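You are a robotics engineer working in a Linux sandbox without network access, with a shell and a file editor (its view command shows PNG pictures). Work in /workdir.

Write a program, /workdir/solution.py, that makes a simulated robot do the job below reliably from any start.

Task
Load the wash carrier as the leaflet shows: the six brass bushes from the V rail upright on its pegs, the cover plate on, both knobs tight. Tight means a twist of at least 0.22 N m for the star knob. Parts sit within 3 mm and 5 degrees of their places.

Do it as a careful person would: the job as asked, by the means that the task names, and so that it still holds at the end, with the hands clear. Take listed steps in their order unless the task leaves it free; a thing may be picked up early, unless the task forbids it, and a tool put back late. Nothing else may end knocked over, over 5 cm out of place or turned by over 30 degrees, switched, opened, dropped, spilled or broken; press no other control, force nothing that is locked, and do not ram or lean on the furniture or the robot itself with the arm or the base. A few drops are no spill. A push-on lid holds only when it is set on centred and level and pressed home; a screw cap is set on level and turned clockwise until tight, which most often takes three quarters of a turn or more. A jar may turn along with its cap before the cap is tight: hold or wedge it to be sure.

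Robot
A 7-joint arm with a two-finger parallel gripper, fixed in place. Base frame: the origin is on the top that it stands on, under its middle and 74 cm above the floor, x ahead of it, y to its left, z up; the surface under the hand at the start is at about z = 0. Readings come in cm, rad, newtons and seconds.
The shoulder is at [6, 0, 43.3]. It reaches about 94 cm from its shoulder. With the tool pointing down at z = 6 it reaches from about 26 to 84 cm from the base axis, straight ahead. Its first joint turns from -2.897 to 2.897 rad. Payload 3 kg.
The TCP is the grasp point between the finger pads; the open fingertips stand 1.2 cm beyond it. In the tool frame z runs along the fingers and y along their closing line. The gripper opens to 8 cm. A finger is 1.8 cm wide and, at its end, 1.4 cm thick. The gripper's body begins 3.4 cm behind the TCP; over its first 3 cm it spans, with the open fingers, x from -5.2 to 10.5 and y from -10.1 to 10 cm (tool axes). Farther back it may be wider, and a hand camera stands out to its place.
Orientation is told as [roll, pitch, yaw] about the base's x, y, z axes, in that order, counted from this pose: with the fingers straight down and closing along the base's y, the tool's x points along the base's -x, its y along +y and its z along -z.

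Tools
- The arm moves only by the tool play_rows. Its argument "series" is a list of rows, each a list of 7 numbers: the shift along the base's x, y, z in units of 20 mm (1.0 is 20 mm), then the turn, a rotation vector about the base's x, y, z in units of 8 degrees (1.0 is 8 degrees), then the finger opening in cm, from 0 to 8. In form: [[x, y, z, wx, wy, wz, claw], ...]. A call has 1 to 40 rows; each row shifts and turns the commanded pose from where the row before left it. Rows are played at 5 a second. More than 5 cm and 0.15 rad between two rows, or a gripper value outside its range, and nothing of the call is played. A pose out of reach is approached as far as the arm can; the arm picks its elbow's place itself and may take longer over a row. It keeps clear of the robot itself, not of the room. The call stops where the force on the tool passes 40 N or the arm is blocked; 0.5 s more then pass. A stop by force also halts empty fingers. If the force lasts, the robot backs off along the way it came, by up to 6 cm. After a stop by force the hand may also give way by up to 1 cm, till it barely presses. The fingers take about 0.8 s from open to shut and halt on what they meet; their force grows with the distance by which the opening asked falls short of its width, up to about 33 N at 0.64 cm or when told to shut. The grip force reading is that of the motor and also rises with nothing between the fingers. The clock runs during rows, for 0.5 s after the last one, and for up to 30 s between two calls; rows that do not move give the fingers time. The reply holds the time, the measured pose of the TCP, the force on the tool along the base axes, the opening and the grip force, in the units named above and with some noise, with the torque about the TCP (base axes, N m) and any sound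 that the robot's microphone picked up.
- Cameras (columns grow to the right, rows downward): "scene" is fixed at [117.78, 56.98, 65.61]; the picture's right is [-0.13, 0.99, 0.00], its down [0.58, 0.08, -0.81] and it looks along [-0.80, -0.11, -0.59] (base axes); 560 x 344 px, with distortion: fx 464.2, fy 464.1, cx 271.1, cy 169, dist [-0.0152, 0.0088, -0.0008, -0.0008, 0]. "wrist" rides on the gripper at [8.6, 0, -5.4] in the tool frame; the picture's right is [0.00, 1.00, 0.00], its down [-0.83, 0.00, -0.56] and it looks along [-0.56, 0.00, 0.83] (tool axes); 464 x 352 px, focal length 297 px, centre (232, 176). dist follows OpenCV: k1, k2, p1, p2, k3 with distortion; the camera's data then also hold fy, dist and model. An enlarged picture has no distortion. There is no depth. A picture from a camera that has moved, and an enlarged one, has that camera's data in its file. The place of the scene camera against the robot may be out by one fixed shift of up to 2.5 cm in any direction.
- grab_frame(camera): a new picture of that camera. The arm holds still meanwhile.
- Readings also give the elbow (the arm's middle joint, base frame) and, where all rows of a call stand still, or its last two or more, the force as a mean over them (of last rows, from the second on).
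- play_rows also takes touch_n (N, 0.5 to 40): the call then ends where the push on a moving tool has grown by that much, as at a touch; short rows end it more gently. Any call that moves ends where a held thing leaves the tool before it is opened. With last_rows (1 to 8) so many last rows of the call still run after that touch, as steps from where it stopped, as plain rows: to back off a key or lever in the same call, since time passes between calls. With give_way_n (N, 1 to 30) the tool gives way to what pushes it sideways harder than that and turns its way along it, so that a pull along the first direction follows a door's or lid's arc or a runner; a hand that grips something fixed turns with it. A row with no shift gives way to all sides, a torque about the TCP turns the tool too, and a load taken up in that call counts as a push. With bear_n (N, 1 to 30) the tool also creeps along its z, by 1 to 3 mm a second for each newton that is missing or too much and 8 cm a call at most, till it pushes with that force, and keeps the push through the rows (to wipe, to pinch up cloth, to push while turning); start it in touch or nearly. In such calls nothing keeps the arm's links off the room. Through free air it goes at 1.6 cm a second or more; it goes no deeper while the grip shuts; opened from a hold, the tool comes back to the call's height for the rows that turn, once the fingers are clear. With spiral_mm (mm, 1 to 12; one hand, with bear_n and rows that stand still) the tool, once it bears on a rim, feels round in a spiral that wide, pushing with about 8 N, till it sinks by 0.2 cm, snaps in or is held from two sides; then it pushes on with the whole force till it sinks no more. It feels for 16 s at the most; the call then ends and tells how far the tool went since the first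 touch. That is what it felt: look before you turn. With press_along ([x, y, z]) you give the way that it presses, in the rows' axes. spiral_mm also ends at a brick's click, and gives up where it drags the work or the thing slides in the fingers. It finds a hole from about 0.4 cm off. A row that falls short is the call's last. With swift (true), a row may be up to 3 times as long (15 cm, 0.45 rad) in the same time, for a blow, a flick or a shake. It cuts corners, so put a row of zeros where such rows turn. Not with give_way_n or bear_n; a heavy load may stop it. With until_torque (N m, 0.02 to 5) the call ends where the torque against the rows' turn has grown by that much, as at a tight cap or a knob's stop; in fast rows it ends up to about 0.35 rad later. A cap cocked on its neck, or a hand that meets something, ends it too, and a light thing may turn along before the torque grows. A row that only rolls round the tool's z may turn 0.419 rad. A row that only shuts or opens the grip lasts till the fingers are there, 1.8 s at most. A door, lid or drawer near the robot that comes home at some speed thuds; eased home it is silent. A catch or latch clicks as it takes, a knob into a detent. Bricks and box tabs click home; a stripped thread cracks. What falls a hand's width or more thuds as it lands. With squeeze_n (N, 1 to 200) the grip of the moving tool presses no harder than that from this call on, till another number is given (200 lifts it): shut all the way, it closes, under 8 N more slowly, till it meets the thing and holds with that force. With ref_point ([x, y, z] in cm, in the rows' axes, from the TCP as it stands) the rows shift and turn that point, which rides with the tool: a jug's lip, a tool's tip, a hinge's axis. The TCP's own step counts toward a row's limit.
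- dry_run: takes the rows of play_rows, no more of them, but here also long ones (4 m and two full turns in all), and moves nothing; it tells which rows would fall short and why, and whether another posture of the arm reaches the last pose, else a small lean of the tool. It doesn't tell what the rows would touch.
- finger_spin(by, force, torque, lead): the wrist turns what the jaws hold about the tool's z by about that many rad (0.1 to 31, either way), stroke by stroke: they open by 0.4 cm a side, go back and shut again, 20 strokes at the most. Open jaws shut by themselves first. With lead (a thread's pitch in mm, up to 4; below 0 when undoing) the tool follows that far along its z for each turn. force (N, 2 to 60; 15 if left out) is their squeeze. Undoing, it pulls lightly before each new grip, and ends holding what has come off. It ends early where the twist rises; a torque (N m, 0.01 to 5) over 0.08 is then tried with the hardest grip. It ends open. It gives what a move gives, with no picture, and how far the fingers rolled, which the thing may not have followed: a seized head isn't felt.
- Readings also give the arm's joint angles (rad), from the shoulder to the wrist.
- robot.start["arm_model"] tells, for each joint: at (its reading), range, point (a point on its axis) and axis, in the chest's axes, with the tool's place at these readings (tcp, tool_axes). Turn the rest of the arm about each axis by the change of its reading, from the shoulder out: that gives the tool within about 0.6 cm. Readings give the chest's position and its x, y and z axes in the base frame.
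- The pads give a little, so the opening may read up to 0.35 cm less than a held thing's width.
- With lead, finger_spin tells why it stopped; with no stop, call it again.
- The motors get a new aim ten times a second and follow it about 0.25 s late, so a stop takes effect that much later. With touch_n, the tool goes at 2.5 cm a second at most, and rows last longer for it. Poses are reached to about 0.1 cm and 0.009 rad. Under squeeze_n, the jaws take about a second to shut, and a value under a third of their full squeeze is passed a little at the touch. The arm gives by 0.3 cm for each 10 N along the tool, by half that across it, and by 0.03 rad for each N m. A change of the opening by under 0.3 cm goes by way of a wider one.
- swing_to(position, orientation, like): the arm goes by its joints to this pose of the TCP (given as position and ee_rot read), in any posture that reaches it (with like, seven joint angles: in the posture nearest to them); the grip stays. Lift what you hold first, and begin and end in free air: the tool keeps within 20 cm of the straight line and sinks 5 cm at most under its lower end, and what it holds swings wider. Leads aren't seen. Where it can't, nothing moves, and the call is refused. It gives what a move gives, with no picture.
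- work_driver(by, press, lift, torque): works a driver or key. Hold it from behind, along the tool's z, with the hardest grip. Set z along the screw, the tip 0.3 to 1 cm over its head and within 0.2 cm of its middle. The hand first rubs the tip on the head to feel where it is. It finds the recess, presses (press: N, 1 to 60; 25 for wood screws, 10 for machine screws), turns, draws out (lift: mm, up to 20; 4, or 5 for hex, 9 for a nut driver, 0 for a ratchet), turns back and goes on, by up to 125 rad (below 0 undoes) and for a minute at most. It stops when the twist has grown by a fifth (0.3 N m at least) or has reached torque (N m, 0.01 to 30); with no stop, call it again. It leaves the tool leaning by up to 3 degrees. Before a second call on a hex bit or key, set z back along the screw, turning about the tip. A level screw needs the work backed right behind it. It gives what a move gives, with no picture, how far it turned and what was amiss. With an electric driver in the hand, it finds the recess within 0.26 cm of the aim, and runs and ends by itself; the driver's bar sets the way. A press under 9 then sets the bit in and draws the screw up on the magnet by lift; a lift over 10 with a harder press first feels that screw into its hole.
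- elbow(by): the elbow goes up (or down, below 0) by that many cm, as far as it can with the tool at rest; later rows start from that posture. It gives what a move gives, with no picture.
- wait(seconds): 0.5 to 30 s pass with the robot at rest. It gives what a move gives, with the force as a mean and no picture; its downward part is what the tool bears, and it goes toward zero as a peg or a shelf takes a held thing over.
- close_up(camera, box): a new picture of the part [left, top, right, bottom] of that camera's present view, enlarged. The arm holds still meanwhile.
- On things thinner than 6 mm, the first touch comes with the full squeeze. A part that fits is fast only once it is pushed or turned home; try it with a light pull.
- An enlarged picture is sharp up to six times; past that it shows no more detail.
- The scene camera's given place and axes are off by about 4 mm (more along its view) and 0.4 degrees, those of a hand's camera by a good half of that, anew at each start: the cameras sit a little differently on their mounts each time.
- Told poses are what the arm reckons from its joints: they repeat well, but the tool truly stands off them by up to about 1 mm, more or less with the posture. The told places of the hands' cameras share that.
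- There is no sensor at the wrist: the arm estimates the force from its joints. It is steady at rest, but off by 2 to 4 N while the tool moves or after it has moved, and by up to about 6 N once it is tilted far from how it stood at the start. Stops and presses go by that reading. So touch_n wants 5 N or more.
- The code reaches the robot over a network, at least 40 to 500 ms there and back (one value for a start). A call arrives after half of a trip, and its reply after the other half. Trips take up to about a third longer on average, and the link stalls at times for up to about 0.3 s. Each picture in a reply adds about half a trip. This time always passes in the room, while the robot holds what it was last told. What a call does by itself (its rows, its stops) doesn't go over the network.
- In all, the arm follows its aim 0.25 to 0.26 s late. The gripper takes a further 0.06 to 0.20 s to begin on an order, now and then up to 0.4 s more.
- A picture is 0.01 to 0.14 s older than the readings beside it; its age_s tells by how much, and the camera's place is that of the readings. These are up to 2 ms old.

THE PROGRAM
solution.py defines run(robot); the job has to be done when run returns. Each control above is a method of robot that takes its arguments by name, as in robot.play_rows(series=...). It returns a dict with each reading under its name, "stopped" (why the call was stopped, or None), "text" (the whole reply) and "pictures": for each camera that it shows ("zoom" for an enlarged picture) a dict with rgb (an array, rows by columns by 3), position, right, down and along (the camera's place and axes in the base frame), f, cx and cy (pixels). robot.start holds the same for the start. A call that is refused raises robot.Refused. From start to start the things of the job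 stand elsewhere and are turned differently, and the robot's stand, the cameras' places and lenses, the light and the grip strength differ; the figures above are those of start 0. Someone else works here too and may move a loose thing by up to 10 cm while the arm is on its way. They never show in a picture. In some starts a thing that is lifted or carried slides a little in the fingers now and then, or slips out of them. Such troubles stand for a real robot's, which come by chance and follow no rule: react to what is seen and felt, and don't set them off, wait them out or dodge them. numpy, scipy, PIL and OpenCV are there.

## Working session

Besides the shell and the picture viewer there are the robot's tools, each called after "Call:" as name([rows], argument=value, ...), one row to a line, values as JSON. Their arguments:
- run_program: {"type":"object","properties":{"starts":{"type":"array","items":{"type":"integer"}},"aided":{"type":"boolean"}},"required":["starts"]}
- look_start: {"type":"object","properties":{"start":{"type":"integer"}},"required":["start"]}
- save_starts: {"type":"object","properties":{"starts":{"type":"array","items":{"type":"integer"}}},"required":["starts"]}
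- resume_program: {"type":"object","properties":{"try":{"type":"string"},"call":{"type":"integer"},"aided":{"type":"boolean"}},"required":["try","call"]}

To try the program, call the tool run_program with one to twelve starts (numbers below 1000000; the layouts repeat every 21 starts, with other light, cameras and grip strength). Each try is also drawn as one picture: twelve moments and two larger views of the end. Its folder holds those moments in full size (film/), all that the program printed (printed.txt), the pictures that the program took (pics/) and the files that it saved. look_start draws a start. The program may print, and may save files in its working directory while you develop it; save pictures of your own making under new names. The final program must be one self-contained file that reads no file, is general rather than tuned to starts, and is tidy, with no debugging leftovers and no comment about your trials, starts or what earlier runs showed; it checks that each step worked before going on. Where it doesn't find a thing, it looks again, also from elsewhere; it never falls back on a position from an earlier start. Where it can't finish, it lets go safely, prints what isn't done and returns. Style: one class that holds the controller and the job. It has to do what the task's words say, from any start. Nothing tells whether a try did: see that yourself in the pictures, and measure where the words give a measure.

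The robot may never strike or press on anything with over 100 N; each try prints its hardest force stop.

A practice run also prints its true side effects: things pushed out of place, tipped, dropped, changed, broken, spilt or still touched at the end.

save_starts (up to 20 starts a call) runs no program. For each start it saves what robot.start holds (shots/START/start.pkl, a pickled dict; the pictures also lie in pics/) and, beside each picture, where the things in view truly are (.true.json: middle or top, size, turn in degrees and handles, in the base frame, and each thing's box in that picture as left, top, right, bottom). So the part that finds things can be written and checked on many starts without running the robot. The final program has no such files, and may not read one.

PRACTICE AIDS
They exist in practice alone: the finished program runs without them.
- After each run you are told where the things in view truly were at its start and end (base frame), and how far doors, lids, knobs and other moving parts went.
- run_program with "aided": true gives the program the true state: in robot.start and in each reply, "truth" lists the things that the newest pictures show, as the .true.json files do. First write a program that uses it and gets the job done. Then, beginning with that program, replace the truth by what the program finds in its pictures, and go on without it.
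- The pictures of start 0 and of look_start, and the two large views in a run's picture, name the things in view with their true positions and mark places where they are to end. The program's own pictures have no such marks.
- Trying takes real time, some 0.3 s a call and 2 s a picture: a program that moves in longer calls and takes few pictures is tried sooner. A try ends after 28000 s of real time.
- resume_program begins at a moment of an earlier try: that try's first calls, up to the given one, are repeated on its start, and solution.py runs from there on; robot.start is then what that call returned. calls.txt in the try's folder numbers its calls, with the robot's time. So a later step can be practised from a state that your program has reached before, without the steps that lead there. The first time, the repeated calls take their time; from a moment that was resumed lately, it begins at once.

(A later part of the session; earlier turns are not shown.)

```bash
cd /workdir && sed -n 85,135p src/10_arm.py; cat src/20_vision.py
```

```text
                seed[6] = wrap(twist - side * roll + 0.8) - 0.8
                found.append(seed)
        return np.clip(found, self.low + 0.2, self.high - 0.2)

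    # ------------------------------------------------------------------ clearances

    def solids(self, without=()):
        """All that the hand has to keep clear of, but for the things named.

        The 'bush' and the 'knob' are those that are next in turn: the first of their lists.
        """
        base = pose()
        found = []
        if 'stand' not in without:
            found += [block(base, (-22, -13.5, 7), (15, 23.5, 10)), post(base, (0, 0), 11.5, 0, 7),
                      post(base, self.shoulder[:2], 8.0, 10, 50), post(base, (-18, 16), 5, 10, 110),
                      block(base, (-10, -10, 10), (8, 10, 20))]
        if 'table' not in without:
            found.append(block(base, (-200, -200, -50), (200, 200, 0)))
            if self.rail is not None:
                found.append(block(self.rail, (-200, WALL_DISTANCE, 0), (200, 200, 200)))
        if 'clutter' not in without:
            found += self.clutter or []
        if self.rail is not None and 'rail' not in without:
            found += [block(self.rail, (-RAIL_HALF_LENGTH, -4, 0), (RAIL_HALF_LENGTH, 4, 1.0)),
                      block(self.rail, (-RAIL_HALF_LENGTH, -2.35, 0), (RAIL_HALF_LENGTH, 2.35, 4.2))]
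            found += [block(self.rail, (end - 0.3, -2, 0), (end + 0.3, 2, 4.55)) for end in (-23.9, 23.9)]
        if self.leaflet is not None:
            board = self.leaflet @ pose(rotation=turn((1, 0, 0), -LEAFLET_LEAN))
            found.append(block(board, (-LEAFLET_HALF_WIDTH, 0, 0), (LEAFLET_HALF_WIDTH, 4, LEAFLET_LENGTH)))
            found.append(block(self.leaflet, (-LEAFLET_HALF_WIDTH, 9, 0), (LEAFLET_HALF_WIDTH, 19.5, 15)))
        if self.carrier is not None and 'carrier' not in without:
            found.append(block(self.carrier, (*np.negative(CARRIER_HALF), 0), (*CARRIER_HALF, CARRIER_TOP)))
            if 'pegs' not in without:
                found += [post(self.carrier, peg, PEG_RADIUS, 0, PEG_TOP) for peg in PEGS]
        if self.carrier is not None and 'loaded' not in without:
            found += [post(self.carrier, PEGS[peg], BUSH_RADIUS, CARRIER_TOP, COVER_SEAT) for peg in self.filled]
        if self.carrier is not None and 'studs' not in without:
            found += [post(self.carrier, stud, STUD_RADIUS + 0.2, CARRIER_TOP, STUD_TOP) for stud in STUDS]
            found += [post(self.carrier, STUDS[stud], KNOB_RADIUS, COVER_SEAT, STUD_TOP + 1) for stud in self.knobs_on]
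        if self.cover is not None and self.holding != 'cover':
            if 'plate' not in without:
                found.append(block(self.cover, (*np.negative(COVER_HALF), 0), (*COVER_HALF, COVER_THICKNESS)))
            if 'handle' not in without:
                found.append(block(self.cover, (*np.negative(HANDLE_HALF), 0), (*HANDLE_HALF, HANDLE_TOP)))
        found += [post(bush, (0, 0), BUSH_RADIUS, -BUSH_LENGTH / 2, BUSH_LENGTH / 2)
                  for bush in self.bushes['bush' in without:]]
        found += [post(knob, (0, 0), KNOB_RADIUS, 0, KNOB_HEIGHT) for knob in self.knobs['knob' in without:]]
        return found

    @staticmethod
    # ------------------------------------------------------------------ pictures

    def as_view(self, picture):
        axes = Rotation.from_matrix(np.c_[picture['right'], picture['down'], picture['along']]).as_matrix()
        view = {'rgb': picture['rgb'].astype(np.float32) * self.gain, 'told': pose(picture['position'], axes),
                'focal': picture['f'], 'centre': np.array([picture['cx'], picture['cy']]) - 0.5,
                'open': np.ones(picture['rgb'].shape[:2], np.float32)}
        half = self.gap / 2
        parts = [((-1.3, half - 0.2, -0.9), (1.3, half + 1.8, 1.5)), ((-1.4, half + 0.5, -1.6), (1.4, half + 2.3, -0.4)),
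                 ((-1.4, half + 0.7, -3.6), (1.4, half + 3.0, -1.6))]
        view['open'] = self.uncovered(view, [block(self.tool @ pose(rotation=turn(UP, side)), *part)
                                             for part in parts for side in (0, np.pi)])
        return view

    def picture(self):
        self.view = self.as_view(self.robot.grab_frame(camera='wrist')['pictures']['wrist'])
        return self.view

    def close_up(self, target, radius):
        """An enlarged picture of what lies within a radius of a point."""
        plain = {**self.view, 'told': self.tool @ self.camera_on_tool}
        size = np.array(plain['rgb'].shape[1::-1])
        depth = place(inverse(self.eye(plain)), target)[2]
        half = np.clip(plain['focal'] * radius / depth * size / size[1], size / 12, size / 2)
        middle = np.clip(self.project(plain, target), half, size - half)
        box = np.r_[middle - half, middle + half].round().astype(int).tolist()
        return self.as_view(self.robot.close_up(camera='wrist', box=box)['pictures']['zoom'])

    def balance(self, view):
        """Sets the colour gains by the table's green mat, for this picture and those to come."""
        red, green, blue = np.moveaxis(view['rgb'], 2, 0)
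        mat = (greenness(view['rgb']) > 0.13) & (green > 1.07 * np.maximum(red, blue)) & (view['open'] > 0)
        if mat.mean() > 0.1:
            mat &= green > 0.85 * np.percentile(green[mat], 70)
            gain = MAT_COLOUR / np.median(view['rgb'][mat], 0)
            view['rgb'], self.gain = view['rgb'] * gain, self.gain * gain
        return view

    def eye(self, view):
        """Where the camera truly was, as far as its mount has been calibrated."""
        return view['told'] @ self.mount

    def project(self, view, points, eye=None):
        local = place(inverse(self.eye(view) if eye is None else eye), points)
        return local[..., :2] / np.maximum(local[..., 2:], 0.05) * view['focal'] + view['centre']

    @staticmethod
    def sample(image, pixels):
        """An image's values at pixel positions; zero outside it."""
        maps = np.clip(pixels, -9, 9999).reshape(-1, 2).astype(np.float32)
        count = len(maps)
        maps = np.pad(maps, ((0, -count % 512 if count else 512), (0, 0))).reshape(-1, 512, 2)
        values = cv2.remap(image, maps, None, cv2.INTER_LINEAR)
        return values.reshape(-1, *image.shape[2:])[:count].reshape(*pixels.shape[:-1], *image.shape[2:])

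    def uncovered(self, view, solids):
        """The mask of the pixels that neither the fingers nor the solids cover."""
        mask = view['open'].copy()
        for solid in solids:
            corners = corners_of(solid)
            ahead = place(inverse(self.eye(view)), corners)[:, 2] > 1.0
            if ahead.sum() > 2:
                outline = cv2.convexHull(np.clip(self.project(view, corners[ahead]), -3e4, 3e4).round().astype(np.int32))
                cv2.fillConvexPoly(mask, outline, 0)
        return mask

    def in_sight(self, view, points, solids=()):
        """Which points the picture shows, with neither the fingers nor one of the solids in front of them."""
        seen = self.sample(view['open'], self.project(view, points)) > 0.99
        if len(solids) and seen.any():
            way = self.eye(view)[:3, 3] - points[seen]
            steps = np.minimum(np.r_[np.arange(0.7, 12, 0.7), np.arange(12, 40, 2.0)],
                               np.linalg.norm(way, axis=1)[:, None])
            seen[seen] = distance_to(solids, points[seen][:, None] + steps[..., None] * unit(way)[:, None]).min(1) > 0.25
        return seen

    def look_options(self, target, distance, headings, slants, cost):
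        """Poses from which the wrist camera sees a point a little above its picture's middle.

        A slant is the angle between the line of sight and the vertical; each heading costs that much more than the
        one before it.
        """
        sight = self.camera_on_tool[:3, :3] @ unit((0, -0.12, 1))
        own_slant = np.arctan2(-sight[0], sight[2])
        options = []
        for order, heading in enumerate(headings):
            for rank, slant in enumerate(slants):
                rotation = tool_pose((0, 0, 0), heading, slant - own_slant)[:3, :3]
                position = target - rotation @ (sight * distance + self.camera_on_tool[:3, 3])
                options.append({'cost': cost * order + 0.7 * rank, 'poses': [pose(position, rotation)]})
        return options

    def look_from(self, target, distance, headings=None, slants=(0.0, 15 * DEG, 30 * DEG), cost=0.0):
        """Takes the wrist camera to where it sees a point; gives the picture, or None if there is no such place."""
        headings = np.arange(8) * np.pi / 4 if headings is None else headings
        options = self.look_options(np.asarray(target, float), distance, headings, slants, cost)
        return self.picture() if self.go(self.plans(options, self.opening, load=self.load, least=2.0)) else None

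    # ------------------------------------------------------------------ matching shapes

    def chart(self, views, height, wanted, unwanted=None, solids=()):
        """A map of the table at a height: 1 for one kind of surface, -1 for another (or any other), else 0."""
        total = weight = 0
        for view in views:
            classes, seen = colour_classes(view['rgb']), self.uncovered(view, solids)
            against = 1 - classes[wanted] if unwanted is None else classes[unwanted]
            pixels = self.project(view, CHART + UP * height)
            total = total + self.sample((classes[wanted] - against) * seen, pixels)
            weight = weight + self.sample(seen, pixels)
        return total / np.maximum(weight, 1)

    @staticmethod
    def match(chart, half, radius, rim, allowed=True):
        """The pose at which a rounded rectangle stands out best from a rim around it, and how well, up to 1."""
        steps = span(np.ceil(np.hypot(*half) + radius + rim), CELL)
        cells = np.stack(np.meshgrid(steps, steps, 0.0, indexing='ij'), -1)[:, :, 0]
        best = None, -1.0
        for yaw in np.linspace(0, np.pi, int(3 * max(half)) + 1, endpoint=False):
            distance = distance_to([(flat(0, 0, yaw), np.array([*half, 9.0]), radius)], cells)
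            inside, outside = distance < 0, (distance > CELL) & (distance < rim)
            scores = cv2.filter2D(chart, -1, (inside / inside.sum() - outside / outside.sum()) / 2) * allowed
            cell = np.unravel_index(scores.argmax(), scores.shape)
            if scores[cell] > best[1]:
                best = flat(*CHART[cell][:2], yaw), scores[cell]
        return best

    def best_of(self, views, parts, frames, depth, cap=50.0):
        """Of several poses, the one with the greatest step in shade across a thing's outline, and that step, up to 1.

        `parts` pairs outlines with the shades that fall across them; an outline gives the edge points, in the thing's
        axes, that a camera at some point sees. With no shade, any step in colour counts. The step is taken a depth
        inside and outside the outline.
        """
        scores = 0.0
        for outline, shade in parts:
            total = count = sought = 0
            for view in views:
                edge = outline(place(inverse(frames[len(frames) // 2]), self.eye(view)[:3, 3]))
                sides = (edge[:, None, :3] + depth * np.array([[-1], [1]]) * edge[:, None, 6:]).reshape(-1, 3)
                pixels = self.project(view, sides @ frames[:, :3, :3].transpose(0, 2, 1) + frames[:, None, :3, 3])
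                image = cv2.GaussianBlur(view['rgb'], (0, 0), 1.0)
                values = self.sample(image if shade is None else shade(image), pixels)
                steps = values[:, 0::2] - values[:, 1::2]
                seen = self.sample(view['open'], pixels) > 0.99
                seen = seen[:, 0::2] & seen[:, 1::2]
                steps = np.linalg.norm(steps, axis=2) if shade is None else steps
                total, count = total + (np.clip(steps / cap, -1, 1) * seen).sum(1), count + seen.sum(1)
                sought = max(sought, len(edge))
            scores = scores + total / np.maximum(count, max(0.25 * sought, 0.8 * count.max(), 8)) / len(parts)
        return frames[scores.argmax()], scores.max()

    def find_edges(self, view, edge, shade, reach):
        """Looks across an edge, given in the base frame, for where the shade falls most steeply.

        With no shade, any step in colour counts. Gives the pixels, the directions across, and the steps' heights.
        """
        pixels = self.project(view, edge[:, :3])
        along = unit(self.project(view, edge[:, :3] + 0.01 * edge[:, 3:6]) - pixels + 1e-12)
        across = along[:, ::-1] * (1, -1)
        across *= np.where((across * (self.project(view, edge[:, :3] + 0.01 * edge[:, 6:]) - pixels)).sum(1) < 0,
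                           -1, 1)[:, None]
        offsets = np.arange(-reach - 2, reach + 2.1, 0.5)
        spots = (pixels[:, None, None] + offsets[None, :, None, None] * across[:, None, None]
                 + np.array([-1.0, 0, 1])[None, None, :, None] * along[:, None, None])
        colours = self.sample(view['rgb'], spots).mean(2)
        if shade is None:
            fall = np.linalg.norm(ndimage.gaussian_filter1d(colours, 1.5, 1, 1), axis=2)
        else:
            fall = -ndimage.gaussian_filter1d(shade(colours), 1.5, 1, 1)
        rows = np.arange(len(fall))
        peak = (fall * np.exp(-0.35 * (offsets / reach) ** 2))[:, 3:-3].argmax(1) + 3
        for _ in range(2):
            peak = np.clip(peak + np.sign(fall[rows, peak + 1] - fall[rows, peak - 1]).astype(int)
                           * (np.maximum(fall[rows, peak + 1], fall[rows, peak - 1]) > fall[rows, peak]),
                           2, len(offsets) - 3)
        before, top, after = (fall[rows, peak + step] for step in (-1, 0, 1))
        fine = np.clip((after - before) / np.maximum(4 * top - 2 * before - 2 * after, 1e-6), -0.5, 0.5)
        usable = self.sample(view['open'], spots[:, [0, -1], 1]).min(1) > 0.99
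        return (pixels + (offsets[peak] + 0.5 * fine)[:, None] * across, across,
                np.where(usable & (top >= np.maximum(before, after)), 6 * top, 0.0))

    def fit(self, views, parts, frame, doubt, reaches, solids=(), mount_doubt=(0,) * 6):
        """Moves a thing's outline onto the edges in the pictures.

        `doubt` tells by how much the thing may be off along and about its axes; `reaches` are the search widths in cm,
        round by round. With a `mount_doubt` the camera's mount is fitted too. Gives the pose and the share of the
        outline that lies on edges.
        """
        doubt = np.r_[doubt, mount_doubt].astype(float)
        free, values = doubt > 0, np.zeros(12)
        share = 0.0
        for reach in reaches:
            found, sought = [], 0
            for view, (outline, shade) in itertools.product(views, parts):
                now, seen = frame @ nudge(values), {**view, 'told': view['told'] @ nudge(values[6:])}
                local = outline(place(inverse(now), self.eye(seen)[:3, 3]))
                local = local[self.in_sight(seen, place(now, local[:, :3]), solids)]
                if len(local) < 3:
                    continue
                edge = np.c_[place(now, local[:, :3]), local[:, 3:6] @ now[:3, :3].T, local[:, 6:] @ now[:3, :3].T]
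                scale = view['focal'] / np.median(place(inverse(self.eye(seen)), edge[:, :3])[:, 2])
                pixels, across, height = self.find_edges(seen, edge, shade, max(2.0, round(reach * scale)))
                good = height > 10
                sought += len(local)
                found.append((view, local[good, :3], pixels[good], across[good], max(0.5, 0.025 * scale)))
            if sum(len(item[1]) for item in found) < 10:
                return frame, 0.0

            def misses(guess):
                values[free] = guess * doubt[free]
                now, mount = frame @ nudge(values), nudge(values[6:]) @ self.mount
                return np.concatenate([
                    ((self.project(view, place(now, points), view['told'] @ mount) - pixels) * across).sum(1) / slack
                    for view, points, pixels, across, slack in found] + [guess])

            result = least_squares(misses, values[free] / doubt[free], loss='cauchy', f_scale=max(1.0, 4 * reach),
                                   max_nfev=12)
            share = (np.abs(misses(result.x)[:-free.sum()]) < 2).sum() / sought
        if share > 0.7:
            self.mount = nudge(values[6:]) @ self.mount
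        return frame @ nudge(values), share

    # ------------------------------------------------------------------ outlines, as seen from a point

    @staticmethod
    def turned_away(edge, eye):
        """The part of a top edge below which the wall faces away from the camera."""
        return edge[((eye - edge[:, :3]) * edge[:, 6:]).sum(1) < 0.3]

    @staticmethod
    def table_outline(_eye):
        return polygon_edge(rectangle((45, 1)) + (0, 1), 0.0, 1.5, 0.0)[:60]

    def carrier_outline(self, eye):
        return self.turned_away(polygon_edge(rectangle(CARRIER_HALF), CARRIER_TOP, 0.5, 0.6), eye)

    def cover_outline(self, eye):
        edges = [polygon_edge(rectangle(COVER_HALF), COVER_THICKNESS, 0.5, 0.6)]
        edges += [circle_edge(COVER_HOLE, COVER_THICKNESS, peg, 24, hole=True) for peg in PEGS]
        return self.turned_away(np.vstack(edges), eye)

    @staticmethod
    def leaflet_outline(_eye):
        edge = polygon_edge(rectangle((LEAFLET_HALF_WIDTH, LEAFLET_LENGTH / 2)) + (0, LEAFLET_LENGTH / 2), 0, 1.5, 1)
        return (edge[edge[:, 1] < 20].reshape(-1, 3) @ turn((1, 0, 0), np.pi / 2 - LEAFLET_LEAN).T).reshape(-1, 9)

    @staticmethod
    def rim_outline(eye):
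        """The outer and the inner edge of a bush's end face, the one toward its z."""
        edges = []
        for radius, side in ((BUSH_RADIUS, 1), (BUSH_BORE, -1)):
            edge = circle_edge(radius, BUSH_LENGTH / 2 - BUSH_CHAMFER, count=48, hole=side < 0)
            chamfer_hidden = ((eye - edge[:, :3]) * (edge[:, 6:] + UP)).sum(1) < 0
            edge[chamfer_hidden, :3] += BUSH_CHAMFER * (UP - edge[chamfer_hidden, 6:])
            edges.append(edge)
        return np.vstack(edges)

    @staticmethod
    def bore_outline(eye):
        """The far end of a bush's bore, as far as it shows through the near end."""
        edge = circle_edge(BUSH_BORE, BUSH_CHAMFER - BUSH_LENGTH / 2, count=48)
        way = eye - edge[:, :3]
        at_rim = edge[:, :3] + way * (BUSH_LENGTH - 2 * BUSH_CHAMFER) / way[:, 2:]
        return edge[np.hypot(*at_rim[:, :2].T) < BUSH_BORE - 0.2]

    @staticmethod
    def flank_outline(eye, half_length=BUSH_LENGTH / 2):
        """The silhouette of a bush."""
        bearing = np.arctan2(eye[1], eye[0])
        opening = np.arccos(min(BUSH_RADIUS / np.hypot(*eye[:2]), 1.0))
        edges = []
        for angle in (bearing - opening, bearing + opening):
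            outward = np.array([np.cos(angle), np.sin(angle), 0])
            points = outward * BUSH_RADIUS + UP * span(half_length - 0.4, 0.35)[:, None]
            edges.append(np.c_[points, np.tile(np.r_[UP, outward], (len(points), 1))])
        for end in (-1, 1):
            edge = circle_edge(BUSH_RADIUS, end * (half_length - BUSH_CHAMFER), count=36)
            wall_shows = ((eye - edge[:, :3]) * edge[:, 6:]).sum(1) > 0
            face_shows = end * eye[2] > half_length
            if not face_shows:
                edge[:, 6:] = UP * end
            edges.append(edge[wall_shows != face_shows])
        return np.vstack(edges)

    @staticmethod
    def prism_outline(eye, corners, bottom, top):
        """The edges that show of an upright prism: round its ends, and along its sides where it ends to the eye."""
        edges = []
        for z, face_shows in ((top, eye[2] > top), (bottom, eye[2] < bottom)):
            edge = polygon_edge(corners[:, :2], z, 9, 0.25 * np.linalg.norm(corners[1] - corners[0]))
            edges.append(edge[face_shows | ((unit(eye - edge[:, :3]) * edge[:, 6:]).sum(1) > 0.1)])
        sideways = corners @ np.cross(UP, eye)
        if abs(unit(eye)[2]) < 0.9:
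            points = np.linspace(UP * bottom, UP * top, 10)[1:-1, None] + corners[[sideways.argmin(), sideways.argmax()]]
            edges.append(np.c_[points.reshape(-1, 3), np.tile(np.r_[UP, UP], (16, 1))])
        edge = np.vstack(edges)
        edge[:, 6:] = unit(np.cross(edge[:, 3:6], eye - edge[:, :3]))
        return edge

    def star_outline(self, eye):
        """A knob's star; its points lie on the knob's x."""
        return self.prism_outline(eye, STAR, HUB_LENGTH, KNOB_HEIGHT)

    def hub_outline(self, eye):
        """The mouth of a knob's hole and what the star leaves to be seen of its hub."""
        hub = self.prism_outline(eye, ring(HUB_RADIUS, count=16), 0.0, HUB_LENGTH)
        hub = hub[hub[:, 2] < HUB_LENGTH]
        if eye[2] > HUB_LENGTH:
            way = eye - hub[:, :3]
            at_star = hub[:, :3] + way * (HUB_LENGTH - hub[:, 2:3]) / way[:, 2:]
            hub = hub[np.hypot(*at_star[:, :2].T) > KNOB_RADIUS]
        if abs(unit(eye)[2]) < 0.25:
            return hub
        return np.vstack([hub, circle_edge(KNOB_HOLE, KNOB_HEIGHT * (eye[2] > 0), count=24)])

    def knob_parts(self):
        return [(self.hub_outline, None), (self.star_outline, None)]
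```

```bash
cd /workdir && cat src/30_find.py
```

```text
    # ------------------------------------------------------------------ finding things

    def find_rail(self):
        """Looks round from close to the robot for the carrier and the row of bushes beside it.

        The rail's y points away from the carrier.
        """
        own = np.arctan2(*(self.tool[:2, 3] - self.shoulder[:2])[::-1])
        views = []
        for bearing, radius, height in ((own, 31, 52), (own / 2, 28, 46), (-np.sign(own) * 0.3, 28, 46)):
            around = flat(*self.shoulder[:2], bearing)
            for side in np.sign(wrap(self.heading(self.tool) - bearing) + 1e-6) * np.array([1, 0, -1]):
                if self.move(around @ tool_pose((radius, 0, height), side * 80 * DEG), speed=15.0, spin=0.7):
                    views.append(self.balance(self.picture()))
            if not views:
                continue
            carrier, carrier_score = self.match(self.chart(views, CARRIER_TOP, 'white', 'mat'), CARRIER_HALF, 0, 2.5)
            row, row_score = self.match(self.chart(views, RAIL_AXIS_HEIGHT, 'brass'), (3 * BUSH_PITCH - 0.5, 2.4), 0, 3,
                                        np.linalg.norm(CHART - carrier[:3, 3], axis=2) < 35)
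            if row_score > 0.4 and carrier_score > 0.5:
                self.rail = row if place(inverse(row), carrier[:3, 3])[1] < 0 else row @ flat(0, 0, np.pi)
                return views
        raise RuntimeError('the rail and the carrier were not found')

    def survey(self):
        """Looks at the table from above, from more places while something is missing, and notes what is where."""
        self.move(shifted(self.tool, UP * np.clip(42 - self.tool[2, 3], 0, 10)), speed=8.0)
        views = [] if self.calibrated else self.find_rail()
        outward = -np.sign(place(inverse(self.rail), self.shoulder)[0])
        across = yaw_of(self.rail) + np.array([1, -1, 0, 2]) * np.pi / 2
        places = [(-14, -5), (28, -5), (-18, 12), (14, 10), (5, -22), (46, -12), (-34, -18)]
        for count, (along, aside) in enumerate(places):
            view = self.look_from(place(self.rail, (outward * along, aside, 0)), 58, across, cost=1.0)
            if view is not None:
                views.append(self.balance(view))
            if count and views:
                if not self.calibrated:
                    self.fit_rail(views)
                if self.read_table(views):
                    break
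        self.need(self.carrier is not None and self.cover is not None, 'the carrier or the cover was not found')
        if not self.calibrated:
            self.calibrate()
            self.fit_rail(views)
            self.find_table_edge(views)
            self.read_table(views)
        if self.cover_on:
            self.check_cover()

    def read_table(self, views):
        """Notes what the pictures show; tells whether all that is needed next was among it."""
        self.find_leaflet(views)
        found = self.find_cover(views) & self.find_carrier(views)
        if not found:
            return False
        self.find_bushes(views)
        self.knobs = []
        if self.bench is None:
            self.find_table_edge(views)
        self.find_knobs(views)
        self.find_free_table(views)
        if len(self.filled) + len(self.bushes) < len(PEGS):
            self.find_stray_bushes(views)
        return len(self.filled) + len(self.bushes) >= len(PEGS) and len(self.knobs) + len(self.knobs_on) >= len(STUDS)

    def fit_rail(self, views):
        row = lying(*self.rail[:2, 3], yaw_of(self.rail), RAIL_AXIS_HEIGHT)
        outline = functools.partial(self.flank_outline, half_length=2.5 * BUSH_PITCH + BUSH_LENGTH / 2)
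        row, _ = self.best_of(views, [(outline, goldness)],
                              spread(row, span(1, 0.25), [0], span(2, 0.5), [0], span(0.04, 0.01)), 0.4)
        row, _ = self.fit(views, [(outline, goldness)], row, (1, 0, 1, 0, 0.05, 0), (0.6, 0.4))
        self.rail = flat(*row[:2, 3], np.arctan2(row[1, 2], row[0, 2]))

    def find_leaflet(self, views):
        """Finds the leaflet's stand behind the rail; if it doesn't show, it is taken to stand close behind it."""
        frames = spread(self.rail @ pose((0, 16, 0)), span(20, 2), span(12, 1.2), [0], [0], [0], span(0.44, 0.04))
        leaflet, score = self.best_of(views, [(self.leaflet_outline, whiteness)], frames, 1.2, 60.0)
        if score > 0.4:
            self.leaflet, _ = self.fit(views, [(self.leaflet_outline, whiteness)], leaflet, (2, 2, 0, 0, 0, 0.1),
                                       (1.5, 0.7))
        elif self.leaflet is None:
            self.leaflet = self.rail @ pose((0, 5, 0))

    def find_cover(self, views):
        """Finds the cover, on the table or higher up, and notes whether it is seated on the carrier."""
        best, best_share = None, 0.45
        for height in (0.0, COVER_SEAT, 4.0):
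            cover, score = self.match(self.chart(views, height + COVER_THICKNESS, 'blue'), COVER_HALF, 0, 2.5)
            if score > 0.4 and best_share < 0.7:
                cover, share = self.fit_cover(views, shifted(cover, UP * height), height > 0, (1.5, 0.8, 0.4))
                if share > best_share:
                    best, best_share = cover, share
        if best is not None:
            self.cover = best
        return best is not None

    def fit_cover(self, views, cover, raised, reaches=(0.8, 0.4, 0.2)):
        doubt = (1, 1, 1, 0.1, 0.1, 0.1) if raised else (1, 1, 0, 0, 0, 0.1)
        return self.fit(views, [(self.cover_outline, blueness)], cover, doubt, reaches,
                        [block(cover, (*np.negative(HANDLE_HALF), 0.8), (*HANDLE_HALF, HANDLE_TOP))])

    def find_carrier(self, views):
        """Finds the carrier, by the cover where that lies on it."""
        covered = self.cover is not None and self.cover[2, 3] > COVER_SEAT - 1.0
        if covered:
            carrier = level(self.cover)
        else:
            carrier, score = self.match(self.chart(views, CARRIER_TOP, 'white', 'mat'), CARRIER_HALF, 0, 2.5)
            if score < 0.35:
                return False
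        before = self.rail if self.carrier is None else self.carrier
        carrier = flat(*carrier[:2, 3], yaw_of(before) + wrap(yaw_of(carrier) - yaw_of(before), np.pi))
        seated = covered and self.is_seated(self.cover)
        if seated or self.carrier is None or not covered:
            self.carrier = carrier
        self.cover_on = seated
        return covered or self.fit_carrier(views, (1.2, 0.6, 0.3))

    def fit_carrier(self, views, reaches=(0.6, 0.3, 0.2), hidden_by=()):
        """Corrects the carrier's place by its outline; tells whether the outline was found."""
        carrier, share = self.fit(views, [(self.carrier_outline, whiteness)], self.carrier, (1, 1, 0, 0, 0, 0.1),
                                  reaches, self.solids(('table', 'carrier')) + list(hidden_by))
        if share > 0.55:
            self.carrier = carrier
        return share > 0.55

    def calibrate(self):
        """Finds how the wrist camera sits on its mount, from pictures of the carrier taken from all sides."""
        middle, views = place(self.carrier, (0, 0, CARRIER_TOP)), []
        for side, distance, slant in ((1, 29, 0), (0, 33, 25), (-1, 27, 0), (2, 30, 20)):
            views.append(self.look_from(middle, distance, [yaw_of(self.carrier) + side * np.pi / 2],
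                                        np.array([slant, slant + 10, slant - 12]) * DEG))
        views = [view for view in views if view is not None]
        self.need(len(views) > 1, 'the camera could not be taken round the carrier')
        carrier, share = self.fit(views, [(self.carrier_outline, whiteness)], self.carrier, (1, 1, 0, 0, 0, 0.1),
                                  (1.5, 0.8, 0.4, 0.2, 0.2), self.solids(('table', 'carrier')),
                                  (0.2, 0.2, 0.2, 0.004, 0.004, 0))
        self.need(share > 0.7, 'the carrier is not where it was')
        self.carrier = carrier
        self.calibrated = True

    def seat(self, peg):
        """The pose of a bush on a peg."""
        return self.carrier @ pose((*PEGS[peg], CARRIER_TOP + BUSH_LENGTH / 2))

    def find_bushes(self, views):
        """Notes which pegs bear a bush and where bushes lie in the rail."""
        if self.cover[2, 3] < COVER_SEAT - 1.0:
            self.filled = [peg for peg in range(len(PEGS)) if self.bears_bush(views, peg)]
        along = span(RAIL_HALF_LENGTH, 0.2)
        points = place(self.rail, np.stack(np.meshgrid(along, span(1.6, 0.4), RAIL_AXIS_HEIGHT + 0.6), -1)[:, :, 0])
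        brass = np.ones(len(along))
        for view in views:
            pixels = self.project(view, points)
            seen = self.sample(view['open'], pixels).min(0) > 0.99
            values = np.sort(self.sample(colour_classes(view['rgb'])['brass'], pixels), 0)[-3]
            brass = np.where(seen, np.minimum(brass, values), brass)
        stretches, _ = ndimage.label(ndimage.binary_closing(np.pad(brass > 0.4, 20), np.ones(13))[20:-20])
        self.bushes = []
        for (stretch,) in ndimage.find_objects(stretches):
            start, end = along[stretch][[0, -1]]
            count = int(round((end - start + 0.5) / BUSH_PITCH))
            for middle in (start + end) / 2 + BUSH_PITCH * (np.arange(count) - (count - 1) / 2):
                self.bushes.append(lying(*place(self.rail, (middle, 0, 0))[:2], yaw_of(self.rail), RAIL_AXIS_HEIGHT))
        self.bushes.sort(key=lambda bush: -np.linalg.norm(bush[:3, 3] - self.shoulder))

    def bears_bush(self, views, peg):
        """Whether the rim of a bush shows where it would be on a peg."""
        rim = place(self.seat(peg), ring((BUSH_RADIUS + BUSH_BORE) / 2, BUSH_LENGTH / 2))
        views = [view for view in views if self.in_sight(view, rim).mean() > 0.8]
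        if not views:
            return peg in self.filled
        view = max(views, key=lambda one: unit(self.eye(one)[:3, 3] - rim.mean(0))[2])
        return self.find_rim(view, self.seat(peg), 0.5) is not None

    def find_stray_bushes(self, views):
        """Takes a closer look at brass that shows neither in the rail nor on the pegs."""
        grown = [(frame, half + 0.6, radius) for frame, half, radius in self.solids(('table', 'carrier', 'rail', 'plate'))]
        brass = ndimage.uniform_filter(np.maximum(self.chart(views, 4.0, 'brass', 'mat', grown), 0), 11)
        brass *= np.linalg.norm((CHART - self.shoulder)[..., :2], axis=2) < 88
        for _ in range(3):
            cell = np.unravel_index(brass.argmax(), brass.shape)
            if brass[cell] < 0.08 or len(self.filled) + len(self.bushes) >= len(PEGS):
                return
            brass *= np.linalg.norm(CHART - CHART[cell], axis=2) > 6.5
            view = self.look_from(CHART[cell] + UP * 4, 30)
            bush = None if view is None else self.recognise_bush(view, CHART[cell])
            if bush is not None and all(apart(bush, other)[0] > 4 for other in self.bushes):
                self.bushes.insert(0, bush)

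    def recognise_bush(self, view, spot):
        """The pose of a bush that stands or lies near a spot, or None."""
        floor = CARRIER_TOP * (distance_to([block(self.carrier, (*np.negative(CARRIER_HALF), -1), (*CARRIER_HALF, 1))],
                                           spot[None])[0] < 0)
        steps = span(3.5, 0.25)
        upright, rim_score = self.best_of([view], [(self.rim_outline, shine)],
                                          spread(pose(spot + UP * (floor + BUSH_LENGTH / 2)), steps, steps), 0.25)
        if rim_score > 0.55:
            return self.fit([view], [(self.rim_outline, shine)], upright, (1, 1, 0, 0, 0, 0), (0.3, 0.2))[0]
        steps = span(3.2, 0.4)
        bush, score = max((self.best_of([view], [(self.flank_outline, goldness)],
                                        spread(lying(*spot[:2], yaw, floor + BUSH_RADIUS), steps, [0], steps), 0.6)
                           for yaw in np.arange(0, 180, 7.5) * DEG), key=lambda found: found[1])
        if score > 0.5:
            return self.fit([view], [(self.flank_outline, goldness)], bush, (1, 0, 1, 0, 0.2, 0), (0.6, 0.4))[0]
        return None

    def find_table_edge(self, views):
        """Notes for each cell of the chart how far it lies inside the table's edge, as the floor may look like the mat.

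        If the front edge doesn't show, it is taken to run along the rail past the carrier's outer corner. At the
        robot's end the table reaches at least as far as the robot's foot.
        """
        close = self.rail @ pose((0, place(inverse(self.rail) @ self.carrier, SURFACE['cover'])[:, 1].min(), 0))
        frames = spread(close, [0], span(10, 0.25) - 9, [0], [0], [0], span(0.05, 0.01))
        views = [{**view, 'open': self.uncovered(view, self.solids(('table', 'clutter')))} for view in views]
        edge, score = self.best_of(views, [(self.table_outline, brightness)], frames, 0.7, 15.0)
        cells, foot = place(inverse(edge if score > 0.25 else close), CHART), place(inverse(close), (0, 0, 0))[0]
        self.bench = np.minimum(cells[..., 1], (foot - cells[..., 0]) * np.sign(foot) + 10)

    def find_knobs(self, views):
        """Notes dark round spots on the mat or the seated cover as knobs; each is checked later from close by."""
        levels = [(0.0, self.chart(views, 1.6, 'dark', 'mat', self.solids(('table', 'clutter'))), self.bench > -7)]
        if self.cover_on:
            top = COVER_SEAT + COVER_THICKNESS
            above = self.solids(('stand', 'table', 'clutter', 'rail', 'carrier', 'loaded', 'plate'))
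            levels.append((top, self.chart(views, top + 1.6, 'dark', 'blue', above),
                           np.all(np.abs(place(inverse(self.cover), CHART))[..., :2] < COVER_HALF, 2)))
        for _ in range(len(STUDS) - len(self.knobs_on)):
            found = []
            for floor, dark, allowed in levels:
                for other in [knob[:3, 3] for knob in self.knobs] + self.false_knobs:
                    allowed &= np.linalg.norm(CHART + UP * floor - other, axis=2) > 3.0
                knob, score = self.match(dark, (0, 0), 1.7, 1.8, allowed)
                found.append((shifted(knob, UP * floor), score))
            knob, score = max(found, key=lambda one: one[1])
            if score > 0.35:
                self.knobs.append(knob)

    def find_free_table(self, views):
        """Notes where the bare mat shows, and, the first time, what else lies about."""
        solids = self.solids(('table', 'clutter'))
        self.mat = self.chart(views, 0.0, 'mat', solids=solids) > 0
        if self.clutter is not None:
            return
        grown = [(frame, half + 1.0, radius) for frame, half, radius in solids]
        other = (self.chart(views, 1.5, 'mat', solids=grown) < -0.3) & (self.chart(views, 1.5, 'dark', solids=grown) < 0)
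        other = ndimage.binary_closing(other & (self.bench > 0), iterations=2)
        blobs, count = ndimage.label(ndimage.binary_opening(other, iterations=2))
        taken = np.vstack([place(frame, SURFACE['cover']) for frame in (self.cover, self.carrier)])
        self.clutter = []
        for label in range(1, count + 1):
            centre, size, angle = cv2.minAreaRect(CHART[blobs == label][:, :2].astype(np.float32))
            half = np.array(size) / 2 + 0.5
            box = block(flat(*centre, angle * DEG), (*-half, 0), (*half, 5.5))
            if min(size) > 2.5 and max(size) < 35 and distance_to([box], taken).min() > 1.0:
                self.clutter.append(box)

    def free_spots(self, radius):
        """Places on the bare mat with that much room round them, each with a cost, the best first."""
        bare = CELL * cv2.distanceTransform(ndimage.binary_closing(self.mat).astype(np.uint8), cv2.DIST_L2, 5)
        reach = np.linalg.norm((CHART - self.shoulder)[..., :2], axis=2)
        usable = (bare > radius) & (self.bench > radius + 1.5) & (reach > 22) & (reach < 77)
        spots = CHART[usable]
        room = np.minimum(distance_to(self.solids(('table',)), spots + UP * 0.4), bare[usable] + 1.0) - radius
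        costs = (0.35 * np.maximum(5 - room, 0) + 0.25 * np.maximum(radius + 5 - self.bench[usable], 0)
                 + 0.04 * np.maximum(np.abs(reach[usable] - 50) - 14, 0)
                 + 0.02 * np.linalg.norm(spots - self.carrier[:3, 3], axis=1)
                 + 1.0 * (place(inverse(self.rail), spots)[:, 1] > 0))
        costs[room < 1.2] = np.inf
        found = []
        while len(found) < 24 and np.isfinite(costs).any():
            best = costs.argmin()
            found.append((spots[best, :2], costs[best]))
            costs[np.linalg.norm(spots - spots[best], axis=1) < 3.2] = np.inf
        return found
```

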